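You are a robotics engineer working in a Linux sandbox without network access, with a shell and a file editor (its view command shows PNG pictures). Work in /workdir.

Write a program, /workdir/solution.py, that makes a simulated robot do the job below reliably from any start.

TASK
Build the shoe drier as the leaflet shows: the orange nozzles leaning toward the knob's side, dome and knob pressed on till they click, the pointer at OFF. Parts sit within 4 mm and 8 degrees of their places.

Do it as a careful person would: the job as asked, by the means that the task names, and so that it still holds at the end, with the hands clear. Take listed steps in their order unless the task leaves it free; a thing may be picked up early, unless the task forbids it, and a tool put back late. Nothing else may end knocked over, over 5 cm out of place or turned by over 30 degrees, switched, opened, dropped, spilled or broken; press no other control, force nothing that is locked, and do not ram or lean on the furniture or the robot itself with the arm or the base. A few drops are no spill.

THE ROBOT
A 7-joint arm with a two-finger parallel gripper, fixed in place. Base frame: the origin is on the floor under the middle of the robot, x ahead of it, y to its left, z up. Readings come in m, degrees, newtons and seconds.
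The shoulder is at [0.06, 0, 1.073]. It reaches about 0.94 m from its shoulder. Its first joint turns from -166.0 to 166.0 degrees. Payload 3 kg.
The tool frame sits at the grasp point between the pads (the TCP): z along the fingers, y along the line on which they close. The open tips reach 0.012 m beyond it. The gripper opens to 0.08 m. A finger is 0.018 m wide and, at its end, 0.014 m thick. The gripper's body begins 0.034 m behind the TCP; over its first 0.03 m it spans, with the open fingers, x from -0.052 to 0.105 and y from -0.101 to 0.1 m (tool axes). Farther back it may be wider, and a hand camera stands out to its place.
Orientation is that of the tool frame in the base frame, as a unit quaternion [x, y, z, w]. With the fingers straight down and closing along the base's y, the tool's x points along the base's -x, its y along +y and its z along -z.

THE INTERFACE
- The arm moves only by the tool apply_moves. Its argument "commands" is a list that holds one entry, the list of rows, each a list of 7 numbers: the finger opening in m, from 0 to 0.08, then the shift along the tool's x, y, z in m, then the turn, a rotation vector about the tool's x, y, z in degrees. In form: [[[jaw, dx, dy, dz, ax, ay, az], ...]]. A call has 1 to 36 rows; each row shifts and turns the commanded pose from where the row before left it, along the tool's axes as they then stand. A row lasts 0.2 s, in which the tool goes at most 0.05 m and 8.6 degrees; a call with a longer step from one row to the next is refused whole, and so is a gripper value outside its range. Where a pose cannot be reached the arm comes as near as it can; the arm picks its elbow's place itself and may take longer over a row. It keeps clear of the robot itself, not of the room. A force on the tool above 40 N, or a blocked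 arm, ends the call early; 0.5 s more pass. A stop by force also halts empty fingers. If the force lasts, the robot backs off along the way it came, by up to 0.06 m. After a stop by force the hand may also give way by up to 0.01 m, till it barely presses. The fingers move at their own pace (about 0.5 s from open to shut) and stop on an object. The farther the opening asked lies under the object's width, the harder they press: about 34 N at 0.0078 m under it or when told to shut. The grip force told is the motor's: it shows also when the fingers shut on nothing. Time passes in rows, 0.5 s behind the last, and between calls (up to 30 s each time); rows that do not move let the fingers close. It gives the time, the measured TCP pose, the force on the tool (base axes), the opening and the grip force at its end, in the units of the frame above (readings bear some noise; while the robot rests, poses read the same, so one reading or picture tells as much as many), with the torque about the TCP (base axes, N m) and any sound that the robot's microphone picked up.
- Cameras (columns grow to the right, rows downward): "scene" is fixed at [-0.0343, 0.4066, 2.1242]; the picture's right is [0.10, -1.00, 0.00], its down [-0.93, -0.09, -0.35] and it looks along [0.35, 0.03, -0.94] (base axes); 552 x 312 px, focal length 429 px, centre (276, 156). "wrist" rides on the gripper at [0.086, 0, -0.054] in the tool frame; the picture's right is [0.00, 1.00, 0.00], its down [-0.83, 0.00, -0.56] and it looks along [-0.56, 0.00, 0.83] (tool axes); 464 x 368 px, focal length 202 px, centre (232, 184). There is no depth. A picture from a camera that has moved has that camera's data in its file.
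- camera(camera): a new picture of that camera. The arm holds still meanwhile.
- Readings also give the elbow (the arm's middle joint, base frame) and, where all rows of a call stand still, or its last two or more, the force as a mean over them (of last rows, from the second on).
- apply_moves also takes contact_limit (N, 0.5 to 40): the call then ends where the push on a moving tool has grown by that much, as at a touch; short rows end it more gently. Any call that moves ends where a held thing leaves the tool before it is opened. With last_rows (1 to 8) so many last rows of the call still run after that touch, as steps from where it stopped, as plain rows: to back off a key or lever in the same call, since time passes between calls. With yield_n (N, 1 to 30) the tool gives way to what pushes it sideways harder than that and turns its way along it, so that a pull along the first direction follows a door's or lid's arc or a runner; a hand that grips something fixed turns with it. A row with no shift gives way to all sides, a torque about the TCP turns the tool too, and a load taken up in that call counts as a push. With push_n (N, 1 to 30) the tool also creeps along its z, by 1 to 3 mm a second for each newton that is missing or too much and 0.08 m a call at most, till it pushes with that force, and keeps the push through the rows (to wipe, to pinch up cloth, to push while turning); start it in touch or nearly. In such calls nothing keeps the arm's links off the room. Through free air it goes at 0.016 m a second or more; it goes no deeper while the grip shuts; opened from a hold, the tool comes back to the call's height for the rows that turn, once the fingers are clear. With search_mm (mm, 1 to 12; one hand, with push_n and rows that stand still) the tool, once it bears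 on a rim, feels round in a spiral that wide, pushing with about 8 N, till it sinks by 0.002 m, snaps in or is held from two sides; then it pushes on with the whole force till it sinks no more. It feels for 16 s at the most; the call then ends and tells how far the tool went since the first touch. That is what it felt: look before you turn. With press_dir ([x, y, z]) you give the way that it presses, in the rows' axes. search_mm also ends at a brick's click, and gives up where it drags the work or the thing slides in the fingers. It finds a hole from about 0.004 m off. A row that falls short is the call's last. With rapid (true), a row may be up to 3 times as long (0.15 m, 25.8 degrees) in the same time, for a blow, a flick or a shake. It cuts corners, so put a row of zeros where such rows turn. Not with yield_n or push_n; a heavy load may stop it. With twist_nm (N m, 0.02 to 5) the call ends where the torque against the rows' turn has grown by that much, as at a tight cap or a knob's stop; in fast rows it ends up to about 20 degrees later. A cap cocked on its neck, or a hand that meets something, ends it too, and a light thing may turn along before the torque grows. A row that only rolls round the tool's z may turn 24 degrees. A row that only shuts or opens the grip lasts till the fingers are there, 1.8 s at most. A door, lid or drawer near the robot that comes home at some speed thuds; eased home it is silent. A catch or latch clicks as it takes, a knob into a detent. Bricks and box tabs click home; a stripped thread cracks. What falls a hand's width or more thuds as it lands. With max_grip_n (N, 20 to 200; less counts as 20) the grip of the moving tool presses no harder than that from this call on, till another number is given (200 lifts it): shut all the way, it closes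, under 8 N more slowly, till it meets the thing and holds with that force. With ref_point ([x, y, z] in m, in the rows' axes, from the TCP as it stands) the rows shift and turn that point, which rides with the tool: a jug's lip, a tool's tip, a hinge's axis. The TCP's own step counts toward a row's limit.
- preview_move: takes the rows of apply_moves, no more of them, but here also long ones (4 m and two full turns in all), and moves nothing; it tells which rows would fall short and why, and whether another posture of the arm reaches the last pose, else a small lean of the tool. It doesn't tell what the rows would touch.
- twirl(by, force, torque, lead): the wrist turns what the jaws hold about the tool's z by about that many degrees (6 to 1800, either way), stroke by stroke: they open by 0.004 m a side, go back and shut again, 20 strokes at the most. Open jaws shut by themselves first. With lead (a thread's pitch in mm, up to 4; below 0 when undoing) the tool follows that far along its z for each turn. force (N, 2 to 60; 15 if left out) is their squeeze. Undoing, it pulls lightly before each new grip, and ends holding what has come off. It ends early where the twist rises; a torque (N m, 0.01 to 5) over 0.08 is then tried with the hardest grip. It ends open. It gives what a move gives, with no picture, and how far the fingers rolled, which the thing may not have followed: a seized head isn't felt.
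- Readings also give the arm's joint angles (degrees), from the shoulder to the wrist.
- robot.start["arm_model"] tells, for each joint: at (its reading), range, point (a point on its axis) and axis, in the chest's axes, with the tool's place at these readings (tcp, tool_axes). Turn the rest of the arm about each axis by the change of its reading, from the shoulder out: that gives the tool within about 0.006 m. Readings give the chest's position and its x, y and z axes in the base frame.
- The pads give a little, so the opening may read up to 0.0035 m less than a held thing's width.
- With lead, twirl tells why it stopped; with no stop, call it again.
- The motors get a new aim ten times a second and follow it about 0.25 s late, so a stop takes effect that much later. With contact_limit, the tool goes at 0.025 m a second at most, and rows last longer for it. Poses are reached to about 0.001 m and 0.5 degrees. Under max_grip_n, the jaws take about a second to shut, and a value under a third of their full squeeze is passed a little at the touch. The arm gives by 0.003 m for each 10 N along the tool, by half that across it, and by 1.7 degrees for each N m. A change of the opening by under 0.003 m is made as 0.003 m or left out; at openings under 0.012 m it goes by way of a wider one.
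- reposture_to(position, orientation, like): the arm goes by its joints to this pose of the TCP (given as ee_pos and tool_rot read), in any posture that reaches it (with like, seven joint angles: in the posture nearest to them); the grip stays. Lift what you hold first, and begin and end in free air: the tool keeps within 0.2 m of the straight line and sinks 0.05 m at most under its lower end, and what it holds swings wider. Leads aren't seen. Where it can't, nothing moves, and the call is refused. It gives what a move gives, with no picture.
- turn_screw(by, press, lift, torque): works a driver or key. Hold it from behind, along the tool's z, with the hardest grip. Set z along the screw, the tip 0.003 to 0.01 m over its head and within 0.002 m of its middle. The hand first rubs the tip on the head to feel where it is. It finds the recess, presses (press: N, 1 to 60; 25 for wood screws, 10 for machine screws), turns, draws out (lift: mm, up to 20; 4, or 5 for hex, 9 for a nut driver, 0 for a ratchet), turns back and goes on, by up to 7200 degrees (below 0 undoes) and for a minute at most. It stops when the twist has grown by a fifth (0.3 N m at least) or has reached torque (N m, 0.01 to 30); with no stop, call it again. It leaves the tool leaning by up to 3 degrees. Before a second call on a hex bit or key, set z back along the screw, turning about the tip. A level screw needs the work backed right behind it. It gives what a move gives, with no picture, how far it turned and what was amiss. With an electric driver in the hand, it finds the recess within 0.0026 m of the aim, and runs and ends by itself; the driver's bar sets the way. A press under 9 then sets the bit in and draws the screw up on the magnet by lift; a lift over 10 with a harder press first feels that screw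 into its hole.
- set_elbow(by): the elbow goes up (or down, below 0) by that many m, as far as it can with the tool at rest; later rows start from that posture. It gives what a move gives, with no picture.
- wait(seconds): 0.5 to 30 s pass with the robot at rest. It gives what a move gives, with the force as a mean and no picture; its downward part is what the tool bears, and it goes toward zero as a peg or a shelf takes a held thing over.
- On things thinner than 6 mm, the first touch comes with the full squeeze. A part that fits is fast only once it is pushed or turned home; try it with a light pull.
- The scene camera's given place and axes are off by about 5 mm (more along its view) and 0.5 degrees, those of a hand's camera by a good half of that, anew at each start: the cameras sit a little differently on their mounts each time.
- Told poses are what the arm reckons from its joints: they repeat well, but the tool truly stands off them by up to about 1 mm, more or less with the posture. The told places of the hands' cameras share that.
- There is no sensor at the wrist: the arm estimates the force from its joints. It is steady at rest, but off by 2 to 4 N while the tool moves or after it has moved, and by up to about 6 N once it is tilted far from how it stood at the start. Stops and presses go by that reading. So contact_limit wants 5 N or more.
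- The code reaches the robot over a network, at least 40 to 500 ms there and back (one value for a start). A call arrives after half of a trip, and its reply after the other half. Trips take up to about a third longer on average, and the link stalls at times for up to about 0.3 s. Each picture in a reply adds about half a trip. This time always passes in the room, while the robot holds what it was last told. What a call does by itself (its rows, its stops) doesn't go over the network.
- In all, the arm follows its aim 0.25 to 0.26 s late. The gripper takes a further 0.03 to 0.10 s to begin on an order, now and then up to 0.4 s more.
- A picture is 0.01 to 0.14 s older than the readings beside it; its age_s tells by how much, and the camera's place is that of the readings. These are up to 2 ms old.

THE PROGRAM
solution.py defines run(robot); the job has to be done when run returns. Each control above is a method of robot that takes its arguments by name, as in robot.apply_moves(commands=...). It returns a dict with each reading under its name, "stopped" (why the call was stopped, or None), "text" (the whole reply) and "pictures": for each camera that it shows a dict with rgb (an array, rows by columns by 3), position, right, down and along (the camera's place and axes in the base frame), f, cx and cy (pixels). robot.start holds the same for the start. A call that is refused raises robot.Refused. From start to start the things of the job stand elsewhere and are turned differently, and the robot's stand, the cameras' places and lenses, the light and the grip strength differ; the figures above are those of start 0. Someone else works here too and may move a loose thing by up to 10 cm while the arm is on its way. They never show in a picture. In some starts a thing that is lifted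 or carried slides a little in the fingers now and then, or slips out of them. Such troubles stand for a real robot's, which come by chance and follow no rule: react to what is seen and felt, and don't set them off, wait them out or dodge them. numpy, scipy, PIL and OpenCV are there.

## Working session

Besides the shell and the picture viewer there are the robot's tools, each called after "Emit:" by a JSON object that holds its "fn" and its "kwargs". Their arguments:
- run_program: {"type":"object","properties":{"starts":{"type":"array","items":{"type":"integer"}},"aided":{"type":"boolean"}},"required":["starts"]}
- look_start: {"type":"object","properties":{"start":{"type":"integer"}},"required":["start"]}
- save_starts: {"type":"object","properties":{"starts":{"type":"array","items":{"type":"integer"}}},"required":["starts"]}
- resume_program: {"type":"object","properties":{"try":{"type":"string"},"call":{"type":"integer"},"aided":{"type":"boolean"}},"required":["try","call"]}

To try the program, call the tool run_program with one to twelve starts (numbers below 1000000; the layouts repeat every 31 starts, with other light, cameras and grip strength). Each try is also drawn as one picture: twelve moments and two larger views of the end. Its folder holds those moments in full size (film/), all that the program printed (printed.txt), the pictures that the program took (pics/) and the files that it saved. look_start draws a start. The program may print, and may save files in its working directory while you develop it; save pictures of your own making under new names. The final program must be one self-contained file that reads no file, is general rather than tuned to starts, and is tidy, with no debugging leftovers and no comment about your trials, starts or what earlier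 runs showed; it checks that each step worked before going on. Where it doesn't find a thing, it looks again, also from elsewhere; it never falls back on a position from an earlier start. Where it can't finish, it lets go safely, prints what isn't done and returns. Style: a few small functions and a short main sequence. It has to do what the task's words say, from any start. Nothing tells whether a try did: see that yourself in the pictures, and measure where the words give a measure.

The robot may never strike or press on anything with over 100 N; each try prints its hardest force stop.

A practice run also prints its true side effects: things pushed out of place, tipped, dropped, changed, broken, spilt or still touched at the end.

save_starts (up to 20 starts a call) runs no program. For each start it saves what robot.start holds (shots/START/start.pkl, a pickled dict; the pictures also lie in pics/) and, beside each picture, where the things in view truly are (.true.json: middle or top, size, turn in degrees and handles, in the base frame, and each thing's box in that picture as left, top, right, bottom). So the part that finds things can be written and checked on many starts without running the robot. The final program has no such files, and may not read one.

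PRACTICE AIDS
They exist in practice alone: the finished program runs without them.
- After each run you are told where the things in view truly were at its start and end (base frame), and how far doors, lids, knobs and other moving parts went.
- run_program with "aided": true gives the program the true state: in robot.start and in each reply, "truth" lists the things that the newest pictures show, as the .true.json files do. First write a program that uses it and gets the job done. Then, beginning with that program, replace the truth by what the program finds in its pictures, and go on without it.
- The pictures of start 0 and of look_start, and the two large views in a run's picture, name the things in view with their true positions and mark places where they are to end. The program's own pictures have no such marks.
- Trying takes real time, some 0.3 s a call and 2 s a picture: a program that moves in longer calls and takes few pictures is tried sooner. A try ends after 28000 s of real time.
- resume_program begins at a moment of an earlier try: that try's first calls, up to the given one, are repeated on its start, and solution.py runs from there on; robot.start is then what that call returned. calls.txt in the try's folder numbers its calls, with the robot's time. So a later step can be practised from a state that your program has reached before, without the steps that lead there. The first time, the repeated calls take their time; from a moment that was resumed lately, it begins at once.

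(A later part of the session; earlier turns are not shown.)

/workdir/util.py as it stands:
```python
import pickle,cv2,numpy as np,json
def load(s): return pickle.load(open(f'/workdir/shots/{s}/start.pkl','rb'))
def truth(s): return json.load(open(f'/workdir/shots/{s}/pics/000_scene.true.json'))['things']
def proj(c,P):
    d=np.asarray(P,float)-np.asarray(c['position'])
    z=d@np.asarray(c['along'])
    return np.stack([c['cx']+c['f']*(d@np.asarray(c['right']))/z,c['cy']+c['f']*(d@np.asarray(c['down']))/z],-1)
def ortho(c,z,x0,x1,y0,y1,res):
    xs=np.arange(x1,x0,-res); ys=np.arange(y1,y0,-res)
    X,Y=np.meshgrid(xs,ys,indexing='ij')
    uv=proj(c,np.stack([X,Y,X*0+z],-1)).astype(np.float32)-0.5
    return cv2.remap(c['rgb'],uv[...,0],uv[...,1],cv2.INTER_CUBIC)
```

View /workdir/v/a.png

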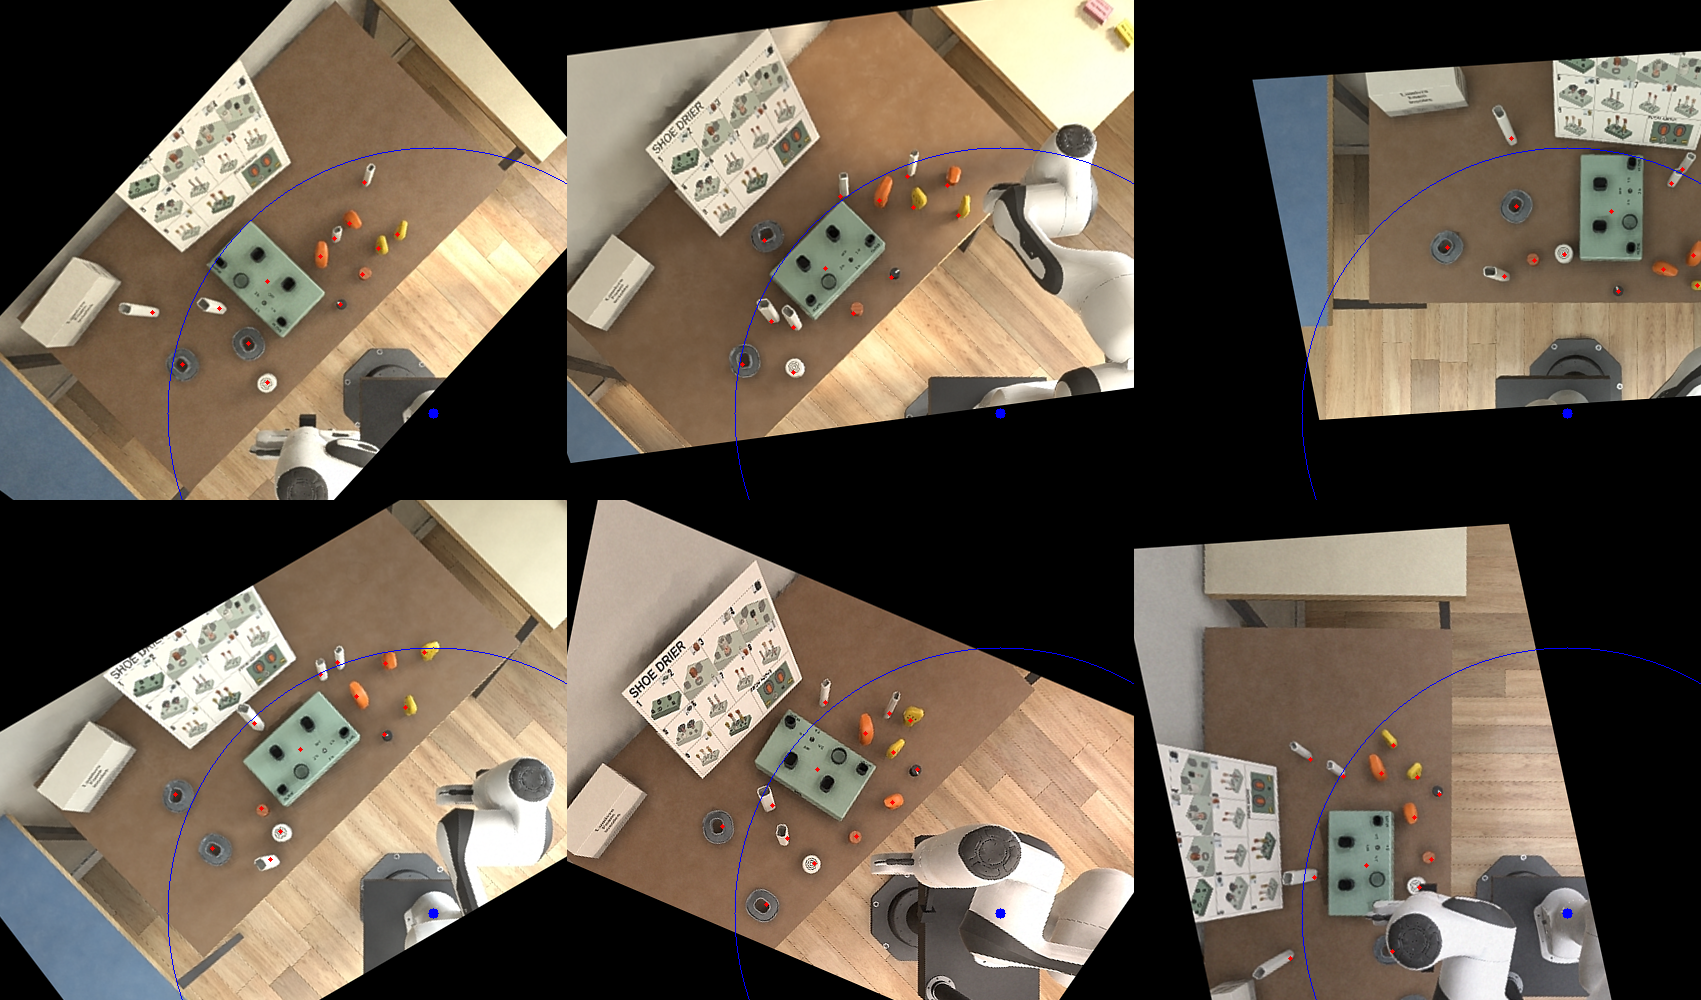

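```bash
cd /workdir; cat > lib0.py <<'E'
import numpy as np, pickle, cv2
from scipy.spatial.transform import Rotation as Rot
def toolR(az, tilt=0.0):
    """tool -x points to azimuth az (deg), fingers lean toward az by tilt"""
    return Rot.from_euler('z',az,degrees=True).as_matrix()@Rot.from_euler('y',-tilt,degrees=True).as_matrix()@np.diag([-1.,1,-1])
class Arm:
    def __init__(s,robot):
        s.r=robot; s.last=robot.start; s.jaw=0.08; s.shots=[]
    @property
    def p(s): return np.array(s.last['ee_pos'])
    @property
    def R(s): return Rot.from_quat(s.last['tool_rot']).as_matrix()
    def go(s,p=None,R=None,jaw=None,step=0.045,**kw):
        p0,R0=s.p,s.R
        p=p0 if p is None else np.array(p,float); R=R0 if R is None else R
        if jaw is not None: s.jaw=jaw
        rv=Rot.from_matrix(R0.T@R).as_rotvec(degrees=True)
        n=max(1,int(np.ceil(max(np.linalg.norm(p-p0)/step,np.linalg.norm(rv)/8))))
        rows=[];Rc=R0
        for i in range(n):
            rows.append([s.jaw,*(Rc.T@(p-p0)/n),*(rv/n)])
            Rc=Rc@Rot.from_rotvec(rv/n,degrees=True).as_matrix()
        rows=[[float(x) for x in r] for r in rows]
        for i in range(0,n,36):
            s.last=s.r.apply_moves(commands=[rows[i:i+36]],**kw)
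            if s.last['stopped']: print('stopped',s.last['stopped']); break
        e=s.p-p
        print('go',np.round(p,4),'err',np.round(e*1000,1),round(np.degrees(Rot.from_matrix(s.R.T@R).magnitude()),2),'F',s.last['force'],'w',s.last['grip_width'],'q',s.last['joint angles'])
        return s.last
    def shot(s,name='',cam='wrist'):
        r=s.r.camera(camera=cam)
        c=dict(r['pictures'][cam]); c['name']=name; c['p']=s.p; c['R']=s.R; c['truth']=r.get('truth'); c['w']=s.last['grip_width']
        s.shots.append(c); return c
    def save(s): pickle.dump(s.shots,open('shots.pkl','wb'))
E
cat lib0.py > solution.py; cat >> solution.py <<'E'
def run(robot):
    a=Arm(robot)
    print(robot.start['truth'])
    a.go([0.45,0.3,1.08],toolR(45))
    print(a.last['text']); print(a.last.keys(), a.last['pictures'].keys())
    r=robot.camera(camera='wrist'); print(r.keys(), r['text'])
    a.go([0.55,0.55,1.05],toolR(45,20)); a.shot()
    for dy in (-0.1,0,0.1):
        for z,d in ((0.97,0.72),(0.88,0.66)):
            a.go([0.0+d-dy*.707,0.02+d+dy*.707,z] if z>0.9 else [0.0+d-dy*.707-0.02,0.02+d+dy*.707-.02,0.92],toolR(45,45 if z>0.9 else 25)); a.shot()
    a.go([0.5,0.5,1.0],toolR(45,0)); a.shot()
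    a.go([0.5,0.53,0.88],toolR(45,0)); a.shot()
    a.go([0.5,0.53,0.9],toolR(45,-30)); a.shot()
    a.save()
E
```

```text
(no output)
```

Emit:
{"fn": "run_program", "kwargs": {"starts": [12], "aided": true}}

```text
start 12: the program ran to its end; ended at 22 s after 22 calls; force stops 0; side effects: none; picture: runs/004_start12/film.png
truly, at the start (base frame, m): drier base middle [0.496, 0.525, 0.779], turned -44.0 degrees; cedar plug middle [0.359, 0.44, 0.755], turned 148.0 degrees; drip collar middle [0.579, 0.708, 0.751], turned 22.0 degrees; long air duct middle [0.317, 0.622, 0.82], turned 141.0 degrees; shoe nozzle middle [0.699, 0.363, 0.771], turned 60.0 degrees; short air duct middle [0.71, 0.479, 0.79], turned -80.0 degrees; glove nozzle middle [0.677, 0.261, 0.775], turned -139.0 degrees; drip collar middle [0.207, 0.773, 0.751], turned -80.0 degrees; long air duct middle [0.336, 0.688, 0.82], turned -170.0 degrees; shoe nozzle middle [0.743, 0.159, 0.771], turned -100.0 degrees; short air duct middle [0.772, 0.28, 0.79], turned -49.0 degrees; glove nozzle middle [0.653, 0.126, 0.775], turned 180.0 degrees; vent dome middle [0.184, 0.622, 0.758], turned 52.0 degrees; timer knob middle [0.468, 0.326, 0.75], turned -150.0 degrees
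truly, at the end (base frame, m): drier base middle [0.496, 0.525, 0.779], turned -44.0 degrees; cedar plug middle [0.359, 0.44, 0.755], turned 148.0 degrees; drip collar middle [0.579, 0.708, 0.751], turned 22.0 degrees; long air duct middle [0.317, 0.622, 0.82], turned 141.0 degrees; shoe nozzle middle [0.699, 0.363, 0.771], turned 60.0 degrees; short air duct middle [0.71, 0.479, 0.79], turned -80.0 degrees; glove nozzle middle [0.677, 0.261, 0.775], turned -139.0 degrees; drip collar middle [0.207, 0.773, 0.751], turned -80.0 degrees; long air duct middle [0.336, 0.688, 0.82], turned -170.0 degrees; shoe nozzle middle [0.743, 0.159, 0.771], turned -100.0 degrees; short air duct middle [0.772, 0.28, 0.79], turned -49.0 degrees; glove nozzle middle [0.653, 0.126, 0.775], turned 180.0 degrees; vent dome middle [0.184, 0.622, 0.758], turned 52.0 degrees; timer knob middle [0.468, 0.326, 0.75], turned -150.0 degrees; shoe drier leaflet middle [0.795, 0.769, 0.873], turned -45.0 degrees
4, 0.84]}, {'name': 'glove nozzle', 'centre': [0.653, 0.126, 0.775], 'size': [0.05, 0.025, 0.07], 'yaw': 180.0, 'tilt': 0, 'foot_top_z': [0.74, 0.81]}, {'name': 'vent dome', 'centre': [0.184, 0.622, 0.758], 'size': [0.051, 0.051, 0.037], 'yaw': 52.0, 'tilt': 0, 'foot_top_z': [0.74, 0.777]}, {'name': 'timer knob', 'centre': [0.468, 0.326, 0.75], 'size': [0.029, 0.029, 0.02], 'yaw': -150.0, 'tilt': 0, 'foot_top_z': [0.74, 0.76]}]
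go [0.45 0.3  1.08] err [-0.3  0.7  0.7] 0.12 F [-1.7, 2.3, -1.8] w 0.08 q [21.6, -10.2, 15.3, 128.4, 3.1, 61.4, -9.7]
t: 1.9
ee_pos: [0.4497, 0.3007, 1.0807]
tool_rot: [-0.383, 0.924, 0.0, 0.001]
force: [-1.7, 2.3, -1.8]
moment: [-0.15, -0.17, -0.15]
grip_width: 0.08
gripper_force: 0.0
joint angles: [21.6, -10.2, 15.3, 128.4, 3.1, 61.4, -9.7]
elbow: [0.0731, 0.029, 1.398]
joints allow a turn about the tool's z of: [130.0, -200.0]
chest position: [0.0, -0.0001, 1.073]
chest axes: [[1.0, 0.0001, 0.0], [-0.0001, 1.0, 0.0], [0.0, 0.0, 1.0]]
dict_keys(['stopped', 'text', 't', 'ee_pos', 'tool_rot', 'force', 'moment', 'grip_width', 'gripper_force', 'joint angles', 'elbow', "joints allow a turn about the tool's z of", 'chest position', 'chest axes', 'truth', 'pictures']) dict_keys([])
dict_keys(['stopped', 'text', 'taken', 'truth', 'pictures']) taken
go [0.55 0.55 1.05] err [ 0.5 -1.  -0.9] 0.2 F [-1.4, -0.3, 2.0] w 0.08 q [32.4, 25.9, 18.6, 93.7, -13.3, 42.3, 11.4]
go [0.7907 0.6693 0.97  ] err [-70.5 -36.1  21.6] 7.27 F [-2.1, 3.6, 1.1] w 0.08 q [39.5, 73.3, 14.6, 27.2, -14.9, 42.6, 1.7]
go [0.7107 0.5893 0.92  ] err [ 1.  -0.5  1.9] 0.49 F [-1.3, 1.3, -0.7] w 0.08 q [35.8, 66.3, 13.5, 44.7, -14.0, 44.7, 1.3]
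go [0.72 0.74 0.97] err [  -8.5 -126.9  -40.9] 16.81 F [-0.3, 1.2, 1.7] w 0.08 q [39.5, 75.7, 12.7, 27.2, -13.1, 49.5, 0.7]
go [0.64 0.66 0.92] err [ 0.6 -0.7 -1.6] 0.3 F [-0.3, 0.2, 0.3] w 0.08 q [42.2, 67.1, 15.0, 43.7, -19.5, 45.6, 10.6]
go [0.6493 0.8107 0.97  ] err [  -7.7 -133.3  -45.6] 17.45 F [-3.5, 0.3, 0.9] w 0.08 q [46.4, 75.6, 11.3, 27.7, -15.2, 50.0, 8.4]
go [0.5693 0.7307 0.92  ] err [ 25.9 -21.3   2.7] 1.1 F [-1.7, -0.2, -0.5] w 0.08 q [51.6, 75.7, 7.3, 26.8, -12.9, 52.2, 12.4]
go [0.5 0.5 1. ] err [-0.1 -0.2  0.3] 0.26 F [-1.6, -0.3, -2.0] w 0.08 q [37.2, 24.6, 13.4, 96.0, -6.6, 60.1, 7.7]
go [0.5  0.53 0.88] err [0.  0.4 0.3] 0.23 F [-1.4, -0.2, -0.4] w 0.08 q [41.6, 37.7, 10.2, 93.3, -8.0, 49.9, 10.0]
go [0.5  0.53 0.9 ] err [-0.2 -0.3 -1.3] 0.23 F [1.0, 0.8, 0.1] w 0.08 q [45.9, 66.4, 9.7, 36.5, -5.5, 107.3, 7.1]
```

```bash
cd /workdir; ls -R runs/004_start12 | head -60; cat > show.py <<'E'
import pickle,cv2,sys,numpy as np
def show(run,idx=None,scale=2,cols=2,out='v/a.png',flip=True):
    S=pickle.load(open(f'{run}/shots.pkl','rb'))
    idx=idx or range(len(S))
    ims=[]
    for i in idx:
        im=S[i]['rgb']
        if im.shape[0]!=368: im=cv2.resize(im,(464,368))
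        elif flip: im=im[::-1,::-1]
        im=cv2.resize(im,None,fx=scale,fy=scale,interpolation=cv2.INTER_CUBIC)
        cv2.putText(im,f"{i} {S[i].get('name','')}",(5,20),0,0.6,(255,0,0),2); ims.append(im)
    while len(ims)%cols: ims.append(ims[0]*0)
    cv2.imwrite(out,np.vstack([np.hstack(ims[i:i+cols]) for i in range(0,len(ims),cols)])[...,::-1])
if __name__=='__main__':
    show(sys.argv[1],[int(x) for x in sys.argv[2].split(',')] if sys.argv[2]!='all' else None,float(sys.argv[3]),int(sys.argv[4]),sys.argv[5] if len(sys.argv)>5 else 'v/a.png')
E
python3 show.py runs/004_start12 all 1 4
```

```text
runs/004_start12:
calls.txt
film
film.png
pics
printed.txt
shots.pkl
solution.py

runs/004_start12/film:
00_0s.png
01_0s.png
02_7s.png
03_7s.png
04_7s.png
05_13s.png
06_13s.png
07_18s.png
08_18s.png
09_18s.png
10_22s.png
11_22s.png

runs/004_start12/pics:
000_scene.json
000_scene.png
000_wrist.json
000_wrist.png
002_wrist.json
002_wrist.png
004_wrist.json
004_wrist.png
007_wrist.json
007_wrist.png
009_wrist.json
009_wrist.png
011_wrist.json
011_wrist.png
013_wrist.json
013_wrist.png
016_wrist.json
016_wrist.png
018_wrist.json
018_wrist.png
021_wrist.json
021_wrist.png
023_wrist.json
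023_wrist.png
025_wrist.json
025_wrist.png
```

View /workdir/v/a.png

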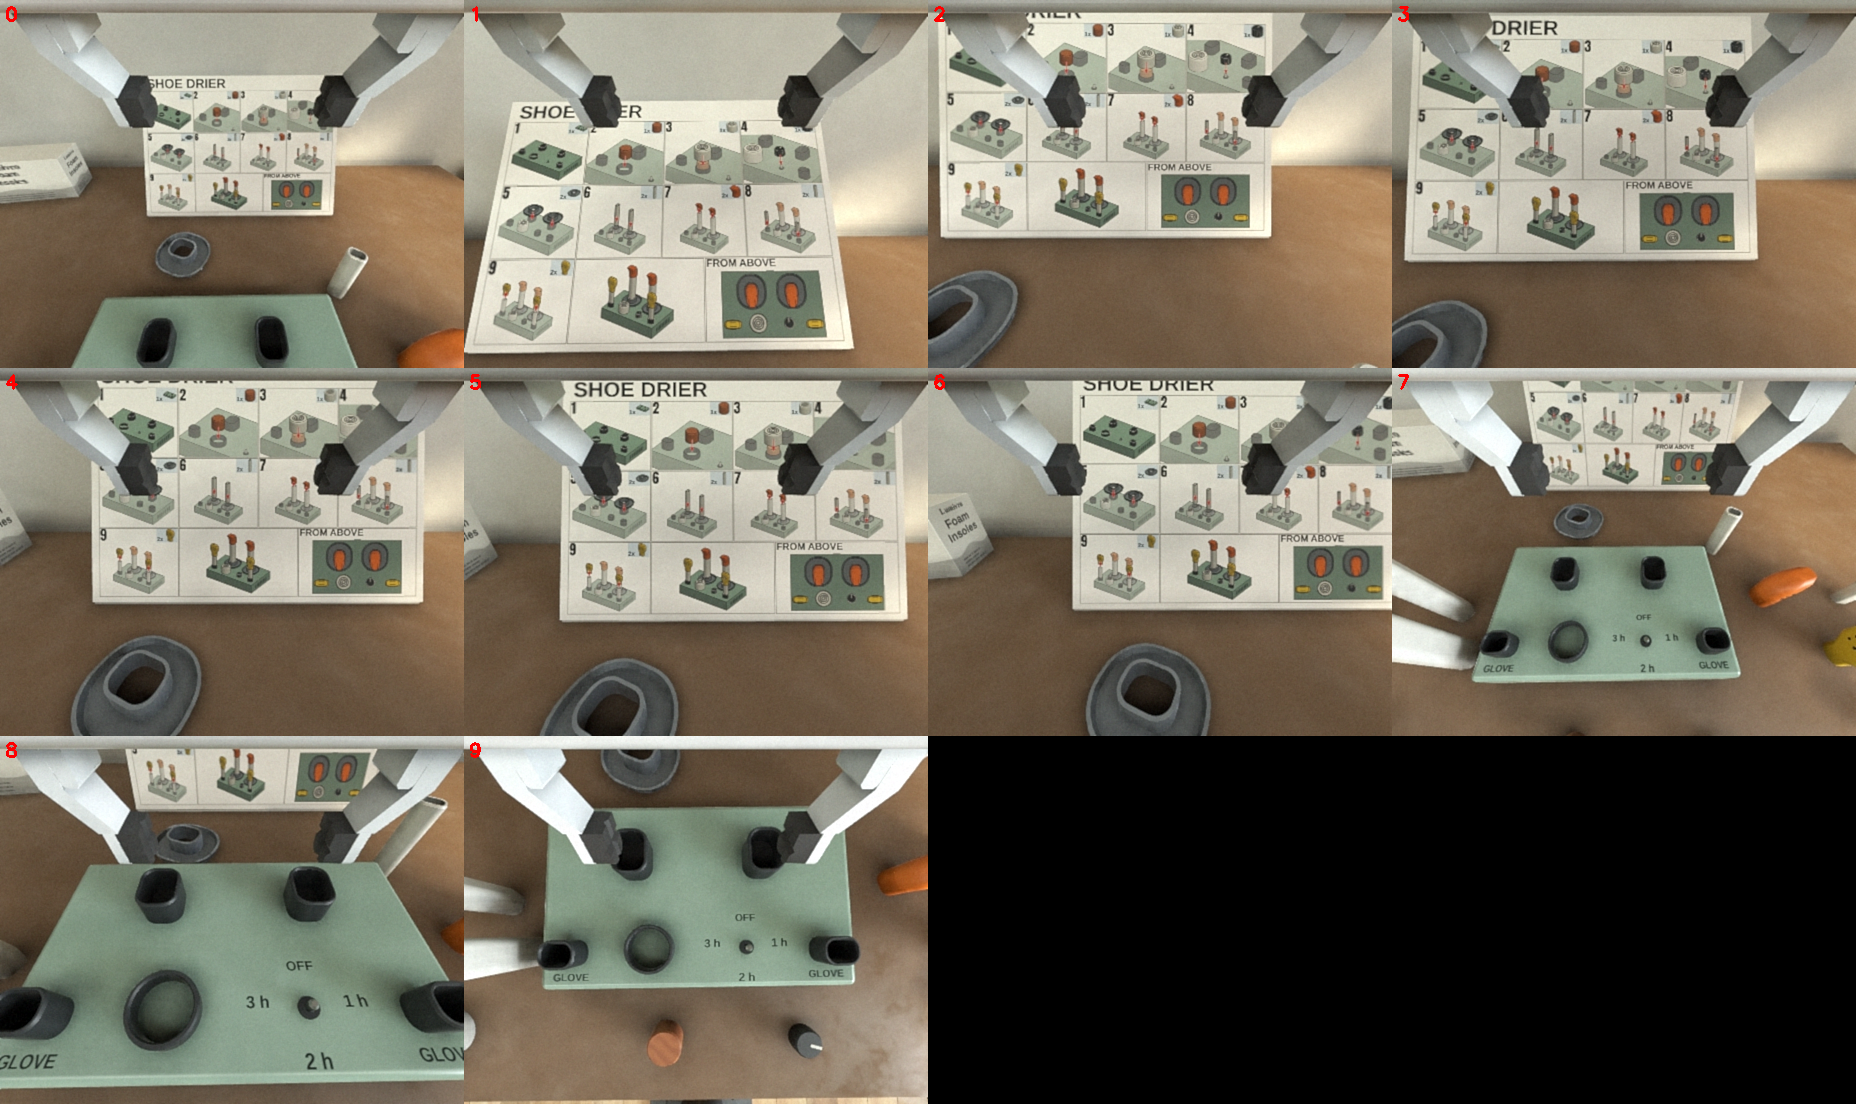

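```bash
cd /workdir; python3 - <<'E'
import pickle,cv2,numpy as np
S=pickle.load(open('runs/004_start12/shots.pkl','rb'))
im=S[1]['rgb'][::-1,::-1][95:355,0:400]
cv2.imwrite('v/a.png',cv2.resize(im,None,fx=4.2,fy=4.2,interpolation=cv2.INTER_LANCZOS4)[...,::-1])
im=S[8]['rgb'][::-1,::-1]
cv2.imwrite('v/b.png',cv2.resize(im,None,fx=3,fy=3,interpolation=cv2.INTER_LANCZOS4)[...,::-1])
E
```

```text
(no output)
```

View /workdir/v/a.png

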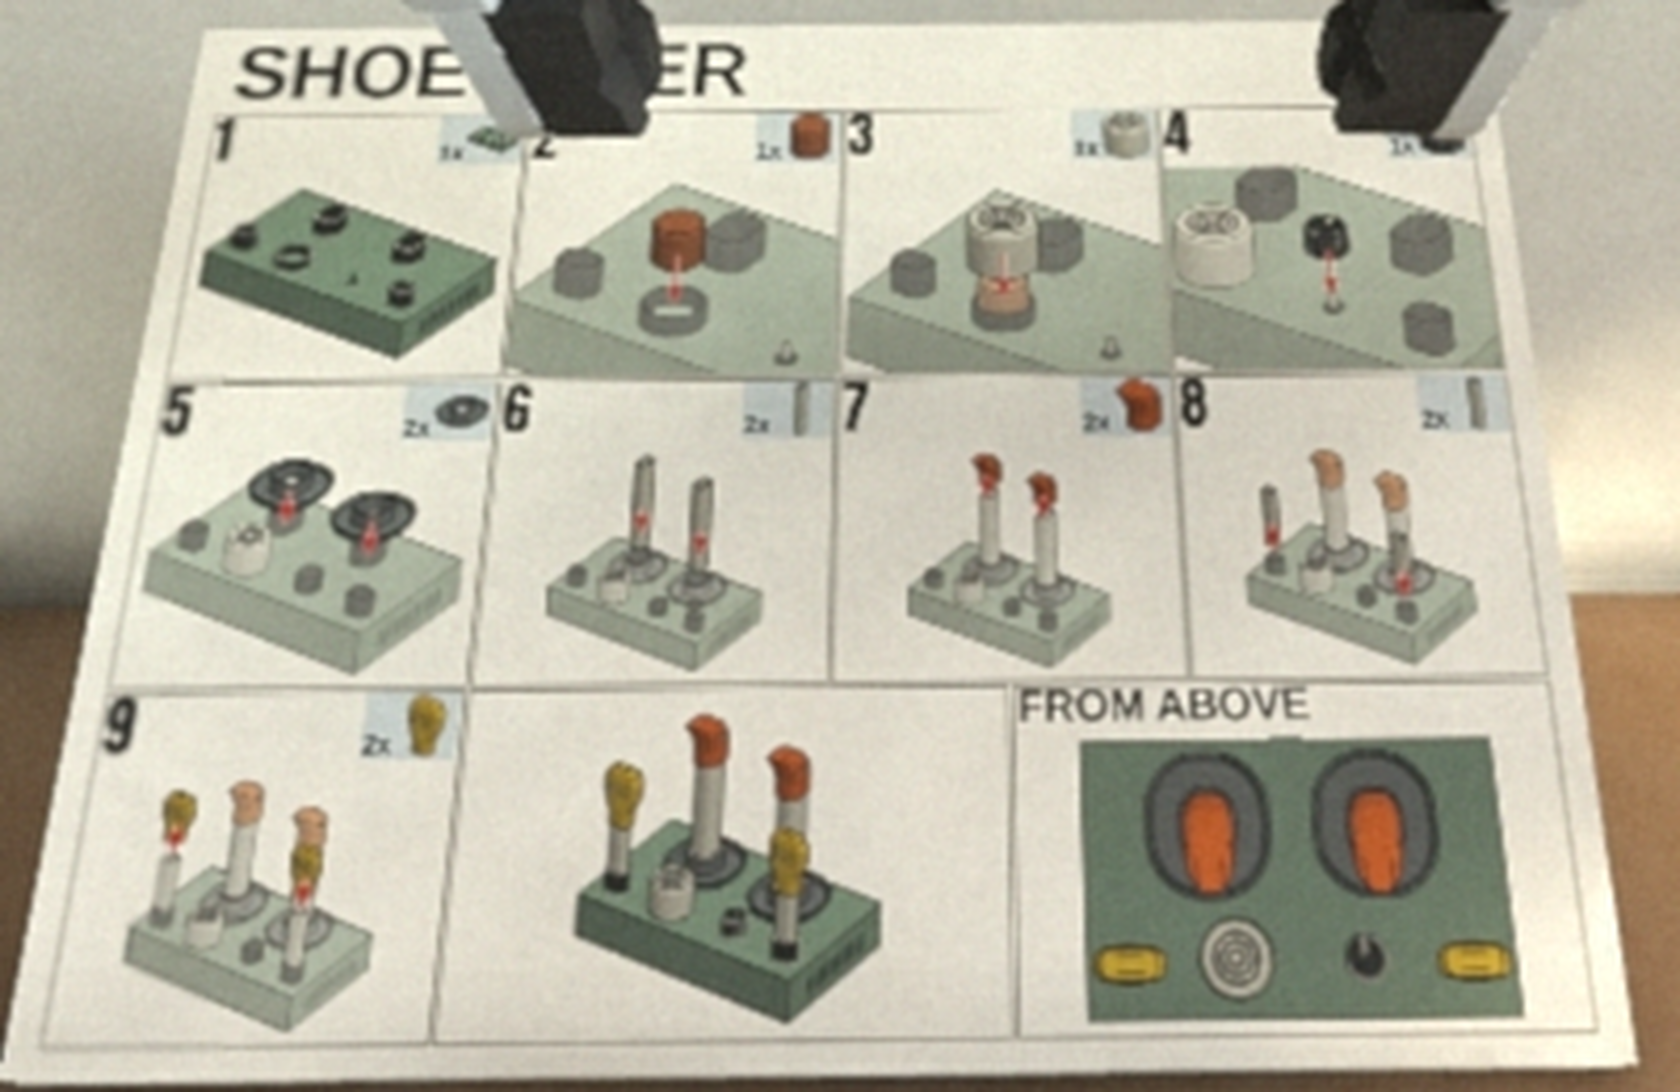

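View /workdir/v/b.png

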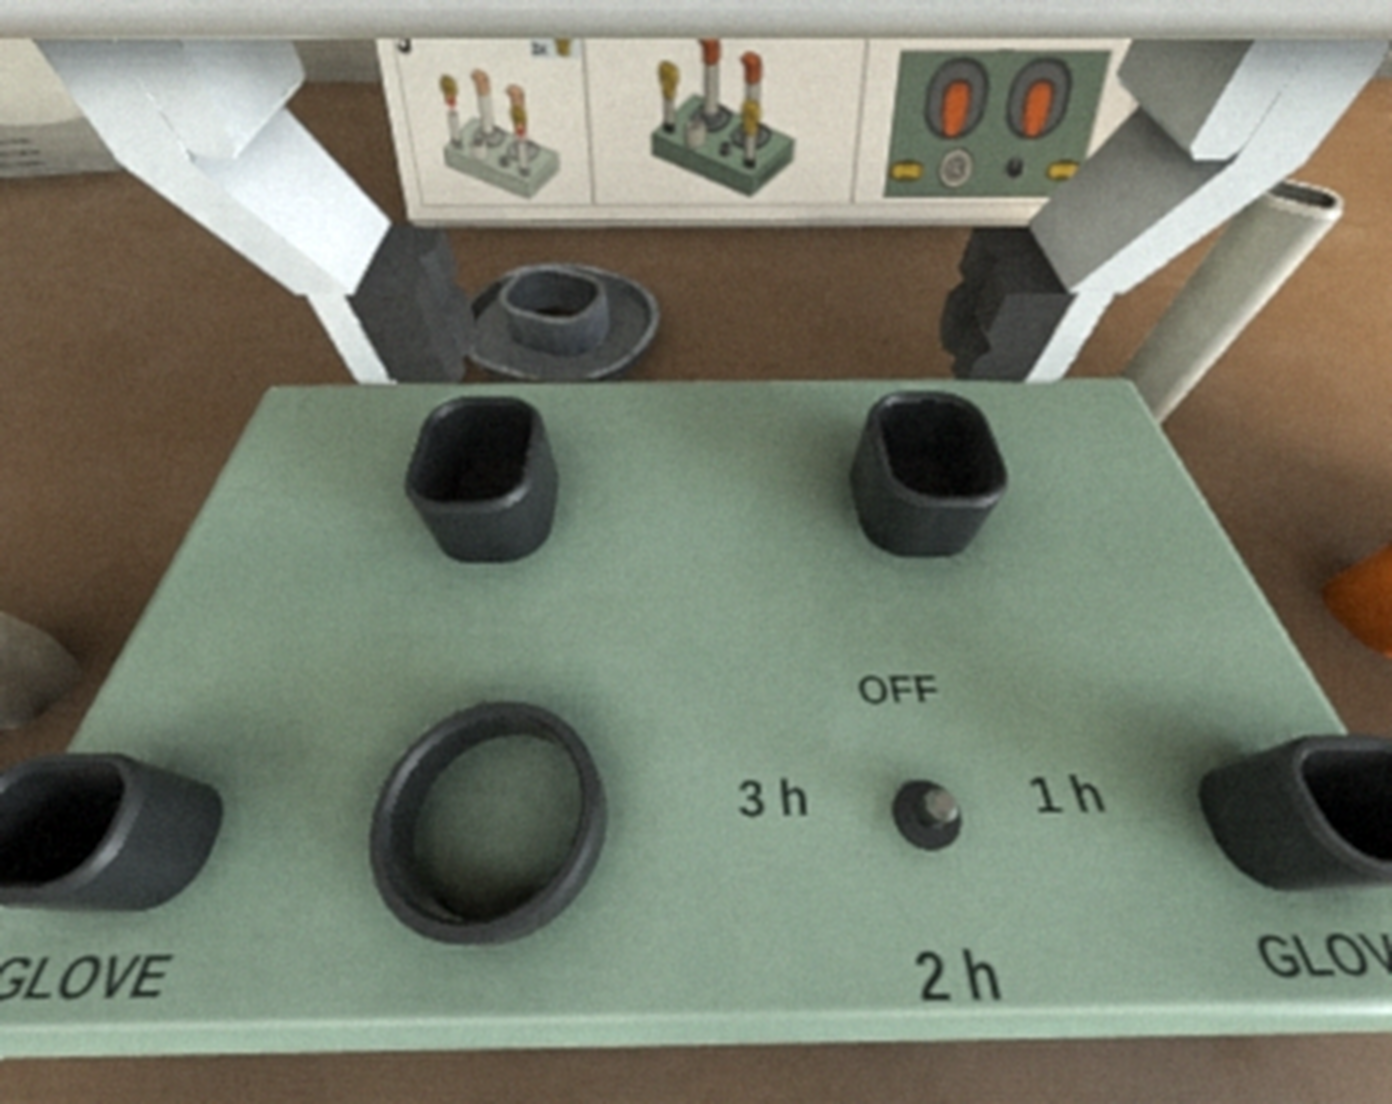

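View /workdir/runs/004_start12/film.png

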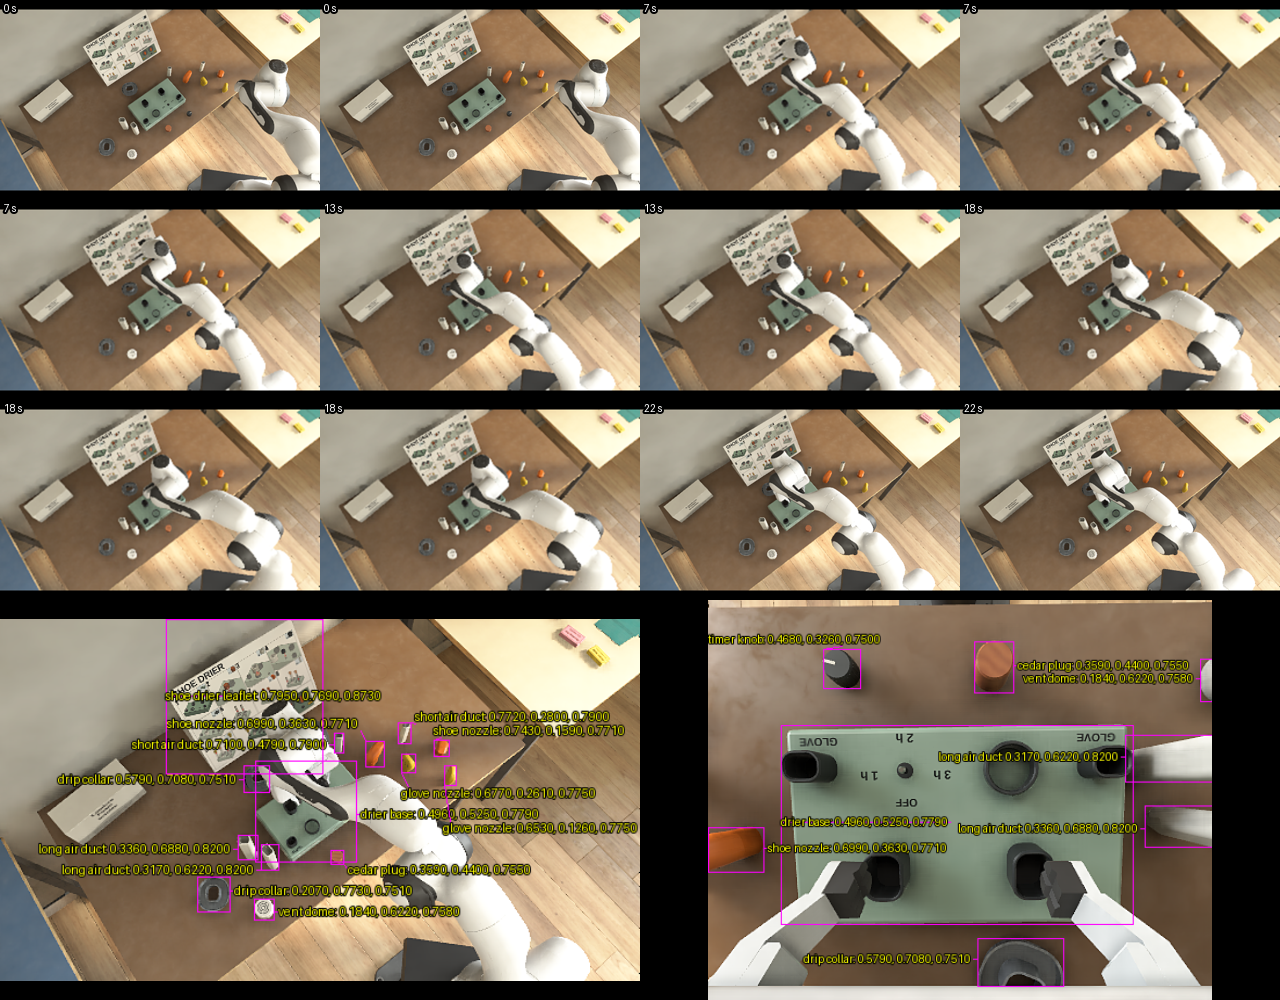

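Emit:
{"fn": "save_starts", "kwargs": {"starts": [31,32,33,34,35,36,37,38,39,40,62,63,64,65,1000,1001,20000,500000]}}

```text
shots/31: start.pkl, pics/000_scene.true.json, pics/000_wrist.true.json
shots/32: start.pkl, pics/000_scene.true.json, pics/000_wrist.true.json
shots/33: start.pkl, pics/000_scene.true.json, pics/000_wrist.true.json
shots/34: start.pkl, pics/000_scene.true.json, pics/000_wrist.true.json
shots/35: start.pkl, pics/000_scene.true.json, pics/000_wrist.true.json
shots/36: start.pkl, pics/000_scene.true.json, pics/000_wrist.true.json
shots/37: start.pkl, pics/000_scene.true.json, pics/000_wrist.true.json
shots/38: start.pkl, pics/000_scene.true.json, pics/000_wrist.true.json
shots/39: start.pkl, pics/000_scene.true.json, pics/000_wrist.true.json
shots/40: start.pkl, pics/000_scene.true.json, pics/000_wrist.true.json
shots/62: start.pkl, pics/000_scene.true.json, pics/000_wrist.true.json
shots/63: start.pkl, pics/000_scene.true.json, pics/000_wrist.true.json
shots/64: start.pkl, pics/000_scene.true.json, pics/000_wrist.true.json
shots/65: start.pkl, pics/000_scene.true.json, pics/000_wrist.true.json
shots/1000: start.pkl, pics/000_scene.true.json, pics/000_wrist.true.json
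shots/1001: start.pkl, pics/000_scene.true.json, pics/000_wrist.true.json
shots/20000: start.pkl, pics/000_scene.true.json, pics/000_wrist.true.json
shots/500000: start.pkl, pics/000_scene.true.json, pics/000_wrist.true.json
```

```bash
cd /workdir; python3 - <<'E'
from util import *
for s in [0,31,62,1,32,63,2,33,64,1000,1000%31,500000,500000%31]:
    d=load(s); t=truth(s)
    print(s,d['ee_pos'],d['pictures']['scene']['position'],d['pictures']['scene']['f'],t[0]['centre'],t[0]['yaw'],t[3]['centre'],t[3]['yaw'])
for s in range(31):
    o=[]
    for t in truth(s):
        x,y=t['centre'][0]-.06,t['centre'][1]
        r=np.hypot(x,y)
        if t['name']=='drier base':
            a=np.radians(t['yaw']); R=np.array([[np.cos(a),-np.sin(a)],[np.sin(a),np.cos(a)]])
            rr=[np.linalg.norm([x,y]+R@np.array(p)) for p in [(-.06,.035),(.06,.035),(-.125,-.05),(.125,-.05),(-.05,-.05),(.05,-.05)]]
            o.append('base rel %d '%((t['yaw']-np.degrees(np.arctan2(y,x))+90+180)%360-180)+' '.join('%.2f'%v for v in rr)+' |')
        elif r>0.785: o.append('%s %.3f(%d)'%(t['name'][:7],r,(t['yaw']-np.degrees(np.arctan2(y,x))+90)%180-90))
    print(s,' '.join(o))
E
```

```text
0 [0.387, 0.1375, 1.1017] [-0.0343  0.4066  2.1242] 428.6 [0.561, 0.499, 0.779] -134.0 [0.381, 0.301, 0.82] 48.0
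31 [0.2076, 0.4528, 1.1095] [0.5544 0.082  1.7756] 293.7 [0.561, 0.499, 0.779] -134.0 [0.381, 0.3, 0.82] 48.0
62 [0.4491, 0.1922, 1.0202] [0.3031 0.3554 1.8446] 364.2 [0.561, 0.499, 0.779] -134.0 [0.381, 0.3, 0.82] 48.0
1 [0.0899, 0.5047, 1.071] [0.2595 0.3781 1.8148] 393.7 [0.547, 0.499, 0.779] 106.0 [0.448, 0.731, 0.82] 96.0
32 [0.3189, 0.46, 1.0748] [0.4411 0.2082 1.8037] 265.6 [0.547, 0.499, 0.779] 106.0 [0.447, 0.731, 0.82] 96.0
63 [0.4303, 0.3045, 1.085] [0.5055 0.1923 1.7966] 261.6 [0.547, 0.499, 0.779] 106.0 [0.447, 0.731, 0.82] 96.0
2 [0.1873, 0.3584, 1.0657] [0.139  0.5972 1.7776] 328.5 [0.493, 0.55, 0.779] 57.0 [0.284, 0.64, 0.82] -98.0
33 [0.054, 0.5489, 1.0676] [0.2139 0.4072 1.7894] 349.6 [0.493, 0.55, 0.779] 57.0 [0.284, 0.64, 0.82] -98.0
64 [0.0325, 0.4883, 1.0895] [0.022  0.4198 2.1045] 428.6 [0.493, 0.55, 0.779] 57.0 [0.284, 0.64, 0.82] -98.0
1000 [0.4009, 0.088, 1.0983] [0.1303 0.2351 1.8203] 350.3 [0.477, 0.448, 0.779] -34.0 [0.366, 0.806, 0.82] 101.0
8 [0.3919, 0.2384, 1.0075] [0.379  0.2055 1.8422] 241.6 [0.477, 0.448, 0.779] -34.0 [0.367, 0.806, 0.82] 101.0
500000 [0.2138, 0.3805, 1.0973] [0.3624 0.253  1.8114] 321.8 [0.547, 0.499, 0.779] 106.0 [0.447, 0.731, 0.82] 96.0
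1 [0.0899, 0.5047, 1.071] [0.2595 0.3781 1.8148] 393.7 [0.547, 0.499, 0.779] 106.0 [0.448, 0.731, 0.82] 96.0
0 base rel -88 0.77 0.65 0.83 0.58 0.76 0.66 | drip co 0.789(57) short a 0.857(-80)
1 base rel 150 0.64 0.70 0.69 0.81 0.72 0.77 | long ai 0.828(33) short a 0.799(-89) long ai 0.822(48) short a 0.892(-75)
2 base rel 95 0.64 0.76 0.58 0.83 0.66 0.76 | drip co 0.874(25) short a 0.823(-87)
3 base rel 167 0.60 0.63 0.68 0.73 0.69 0.71 | short a 0.855(68) drip co 0.809(16) long ai 0.881(52) short a 0.832(-87)
4 base rel -95 0.69 0.57 0.77 0.52 0.69 0.59 | long ai 0.897(-87)
5 base rel 13 0.64 0.67 0.55 0.61 0.56 0.59 | short a 0.788(-65) long ai 0.841(-48) short a 0.899(-25)
6 base rel 83 0.64 0.76 0.57 0.82 0.64 0.74 | long ai 0.831(25) short a 0.845(-54) short a 0.791(-43)
7 base rel 6 0.62 0.64 0.54 0.57 0.54 0.55 |
8 base rel 8 0.64 0.66 0.56 0.60 0.56 0.57 | long ai 0.862(31)
9 base rel 3 0.60 0.61 0.53 0.54 0.52 0.53 | drip co 0.799(-76) shoe no 0.803(-66)
10 base rel 158 0.60 0.65 0.67 0.75 0.68 0.72 | long ai 0.793(-32)
11 base rel 6 0.64 0.65 0.56 0.59 0.56 0.57 | long ai 0.856(-6) drip co 0.795(89)
12 base rel -4 0.72 0.72 0.65 0.63 0.64 0.63 | drip co 0.878(-31) short a 0.807(63) drip co 0.787(20)
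13 base rel 76 0.67 0.79 0.59 0.83 0.66 0.76 | drip co 0.802(70) long ai 0.850(62)
14 base rel -6 0.68 0.67 0.61 0.58 0.59 0.58 | drip co 0.836(51) long ai 0.848(-35) short a 0.798(-34)
15 base rel 13 0.62 0.65 0.53 0.60 0.54 0.57 | short a 0.804(-87) short a 0.828(-61)
16 base rel 159 0.52 0.56 0.59 0.67 0.60 0.63 | drip co 0.808(10) long ai 0.844(0)
17 base rel -15 0.66 0.63 0.61 0.54 0.58 0.55 | long ai 0.823(33)
18 base rel -11 0.64 0.62 0.58 0.53 0.56 0.53 | long ai 0.861(-7) short a 0.793(-72) drip co 0.811(-41) long ai 0.804(-46) short a 0.786(-69)
19 base rel 178 0.64 0.64 0.73 0.74 0.72 0.73 | long ai 0.819(-33) long ai 0.795(69) short a 0.807(88)
20 base rel 82 0.57 0.69 0.50 0.75 0.57 0.67 | long ai 0.808(75)
21 base rel -99 0.64 0.52 0.72 0.48 0.64 0.55 |
22 base rel -87 0.68 0.56 0.74 0.50 0.67 0.57 | long ai 0.824(44) short a 0.801(87)
23 base rel -177 0.72 0.72 0.82 0.81 0.81 0.80 | cedar p 0.823(27) long ai 0.849(80)
24 base rel 3 0.67 0.67 0.59 0.61 0.58 0.59 | drip co 0.853(11) short a 0.794(-87) short a 0.806(-63)
25 base rel 164 0.57 0.61 0.65 0.71 0.66 0.68 | drip co 0.821(78) long ai 0.896(-20)
26 base rel -1 0.60 0.60 0.53 0.53 0.52 0.52 |
27 base rel 8 0.66 0.68 0.57 0.61 0.57 0.59 | long ai 0.804(-12) long ai 0.801(-3) short a 0.894(-61)
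28 base rel 101 0.56 0.67 0.51 0.75 0.58 0.68 | long ai 0.841(-69) short a 0.811(87)
29 base rel 0 0.66 0.66 0.58 0.59 0.57 0.57 | cedar p 0.806(47) long ai 0.814(-57) short a 0.805(-51) long ai 0.919(-75)
30 base rel -5 0.51 0.50 0.45 0.42 0.43 0.42 |
```

```bash
cd /workdir; python3 - <<'E'
from util import *
ims=[]
for s in list(range(31))+[31,32,33,34,35]:
    im=load(s)['pictures']['wrist']['rgb'].copy()
    im=cv2.resize(im,(309,245),interpolation=cv2.INTER_AREA)
    cv2.putText(im,str(s),(5,20),0,0.7,(255,0,0),2); ims.append(im)
cv2.imwrite('v/a.png',np.vstack([np.hstack(ims[i:i+6]) for i in range(0,36,6)])[...,::-1])
E
```

```text
(no output)
```

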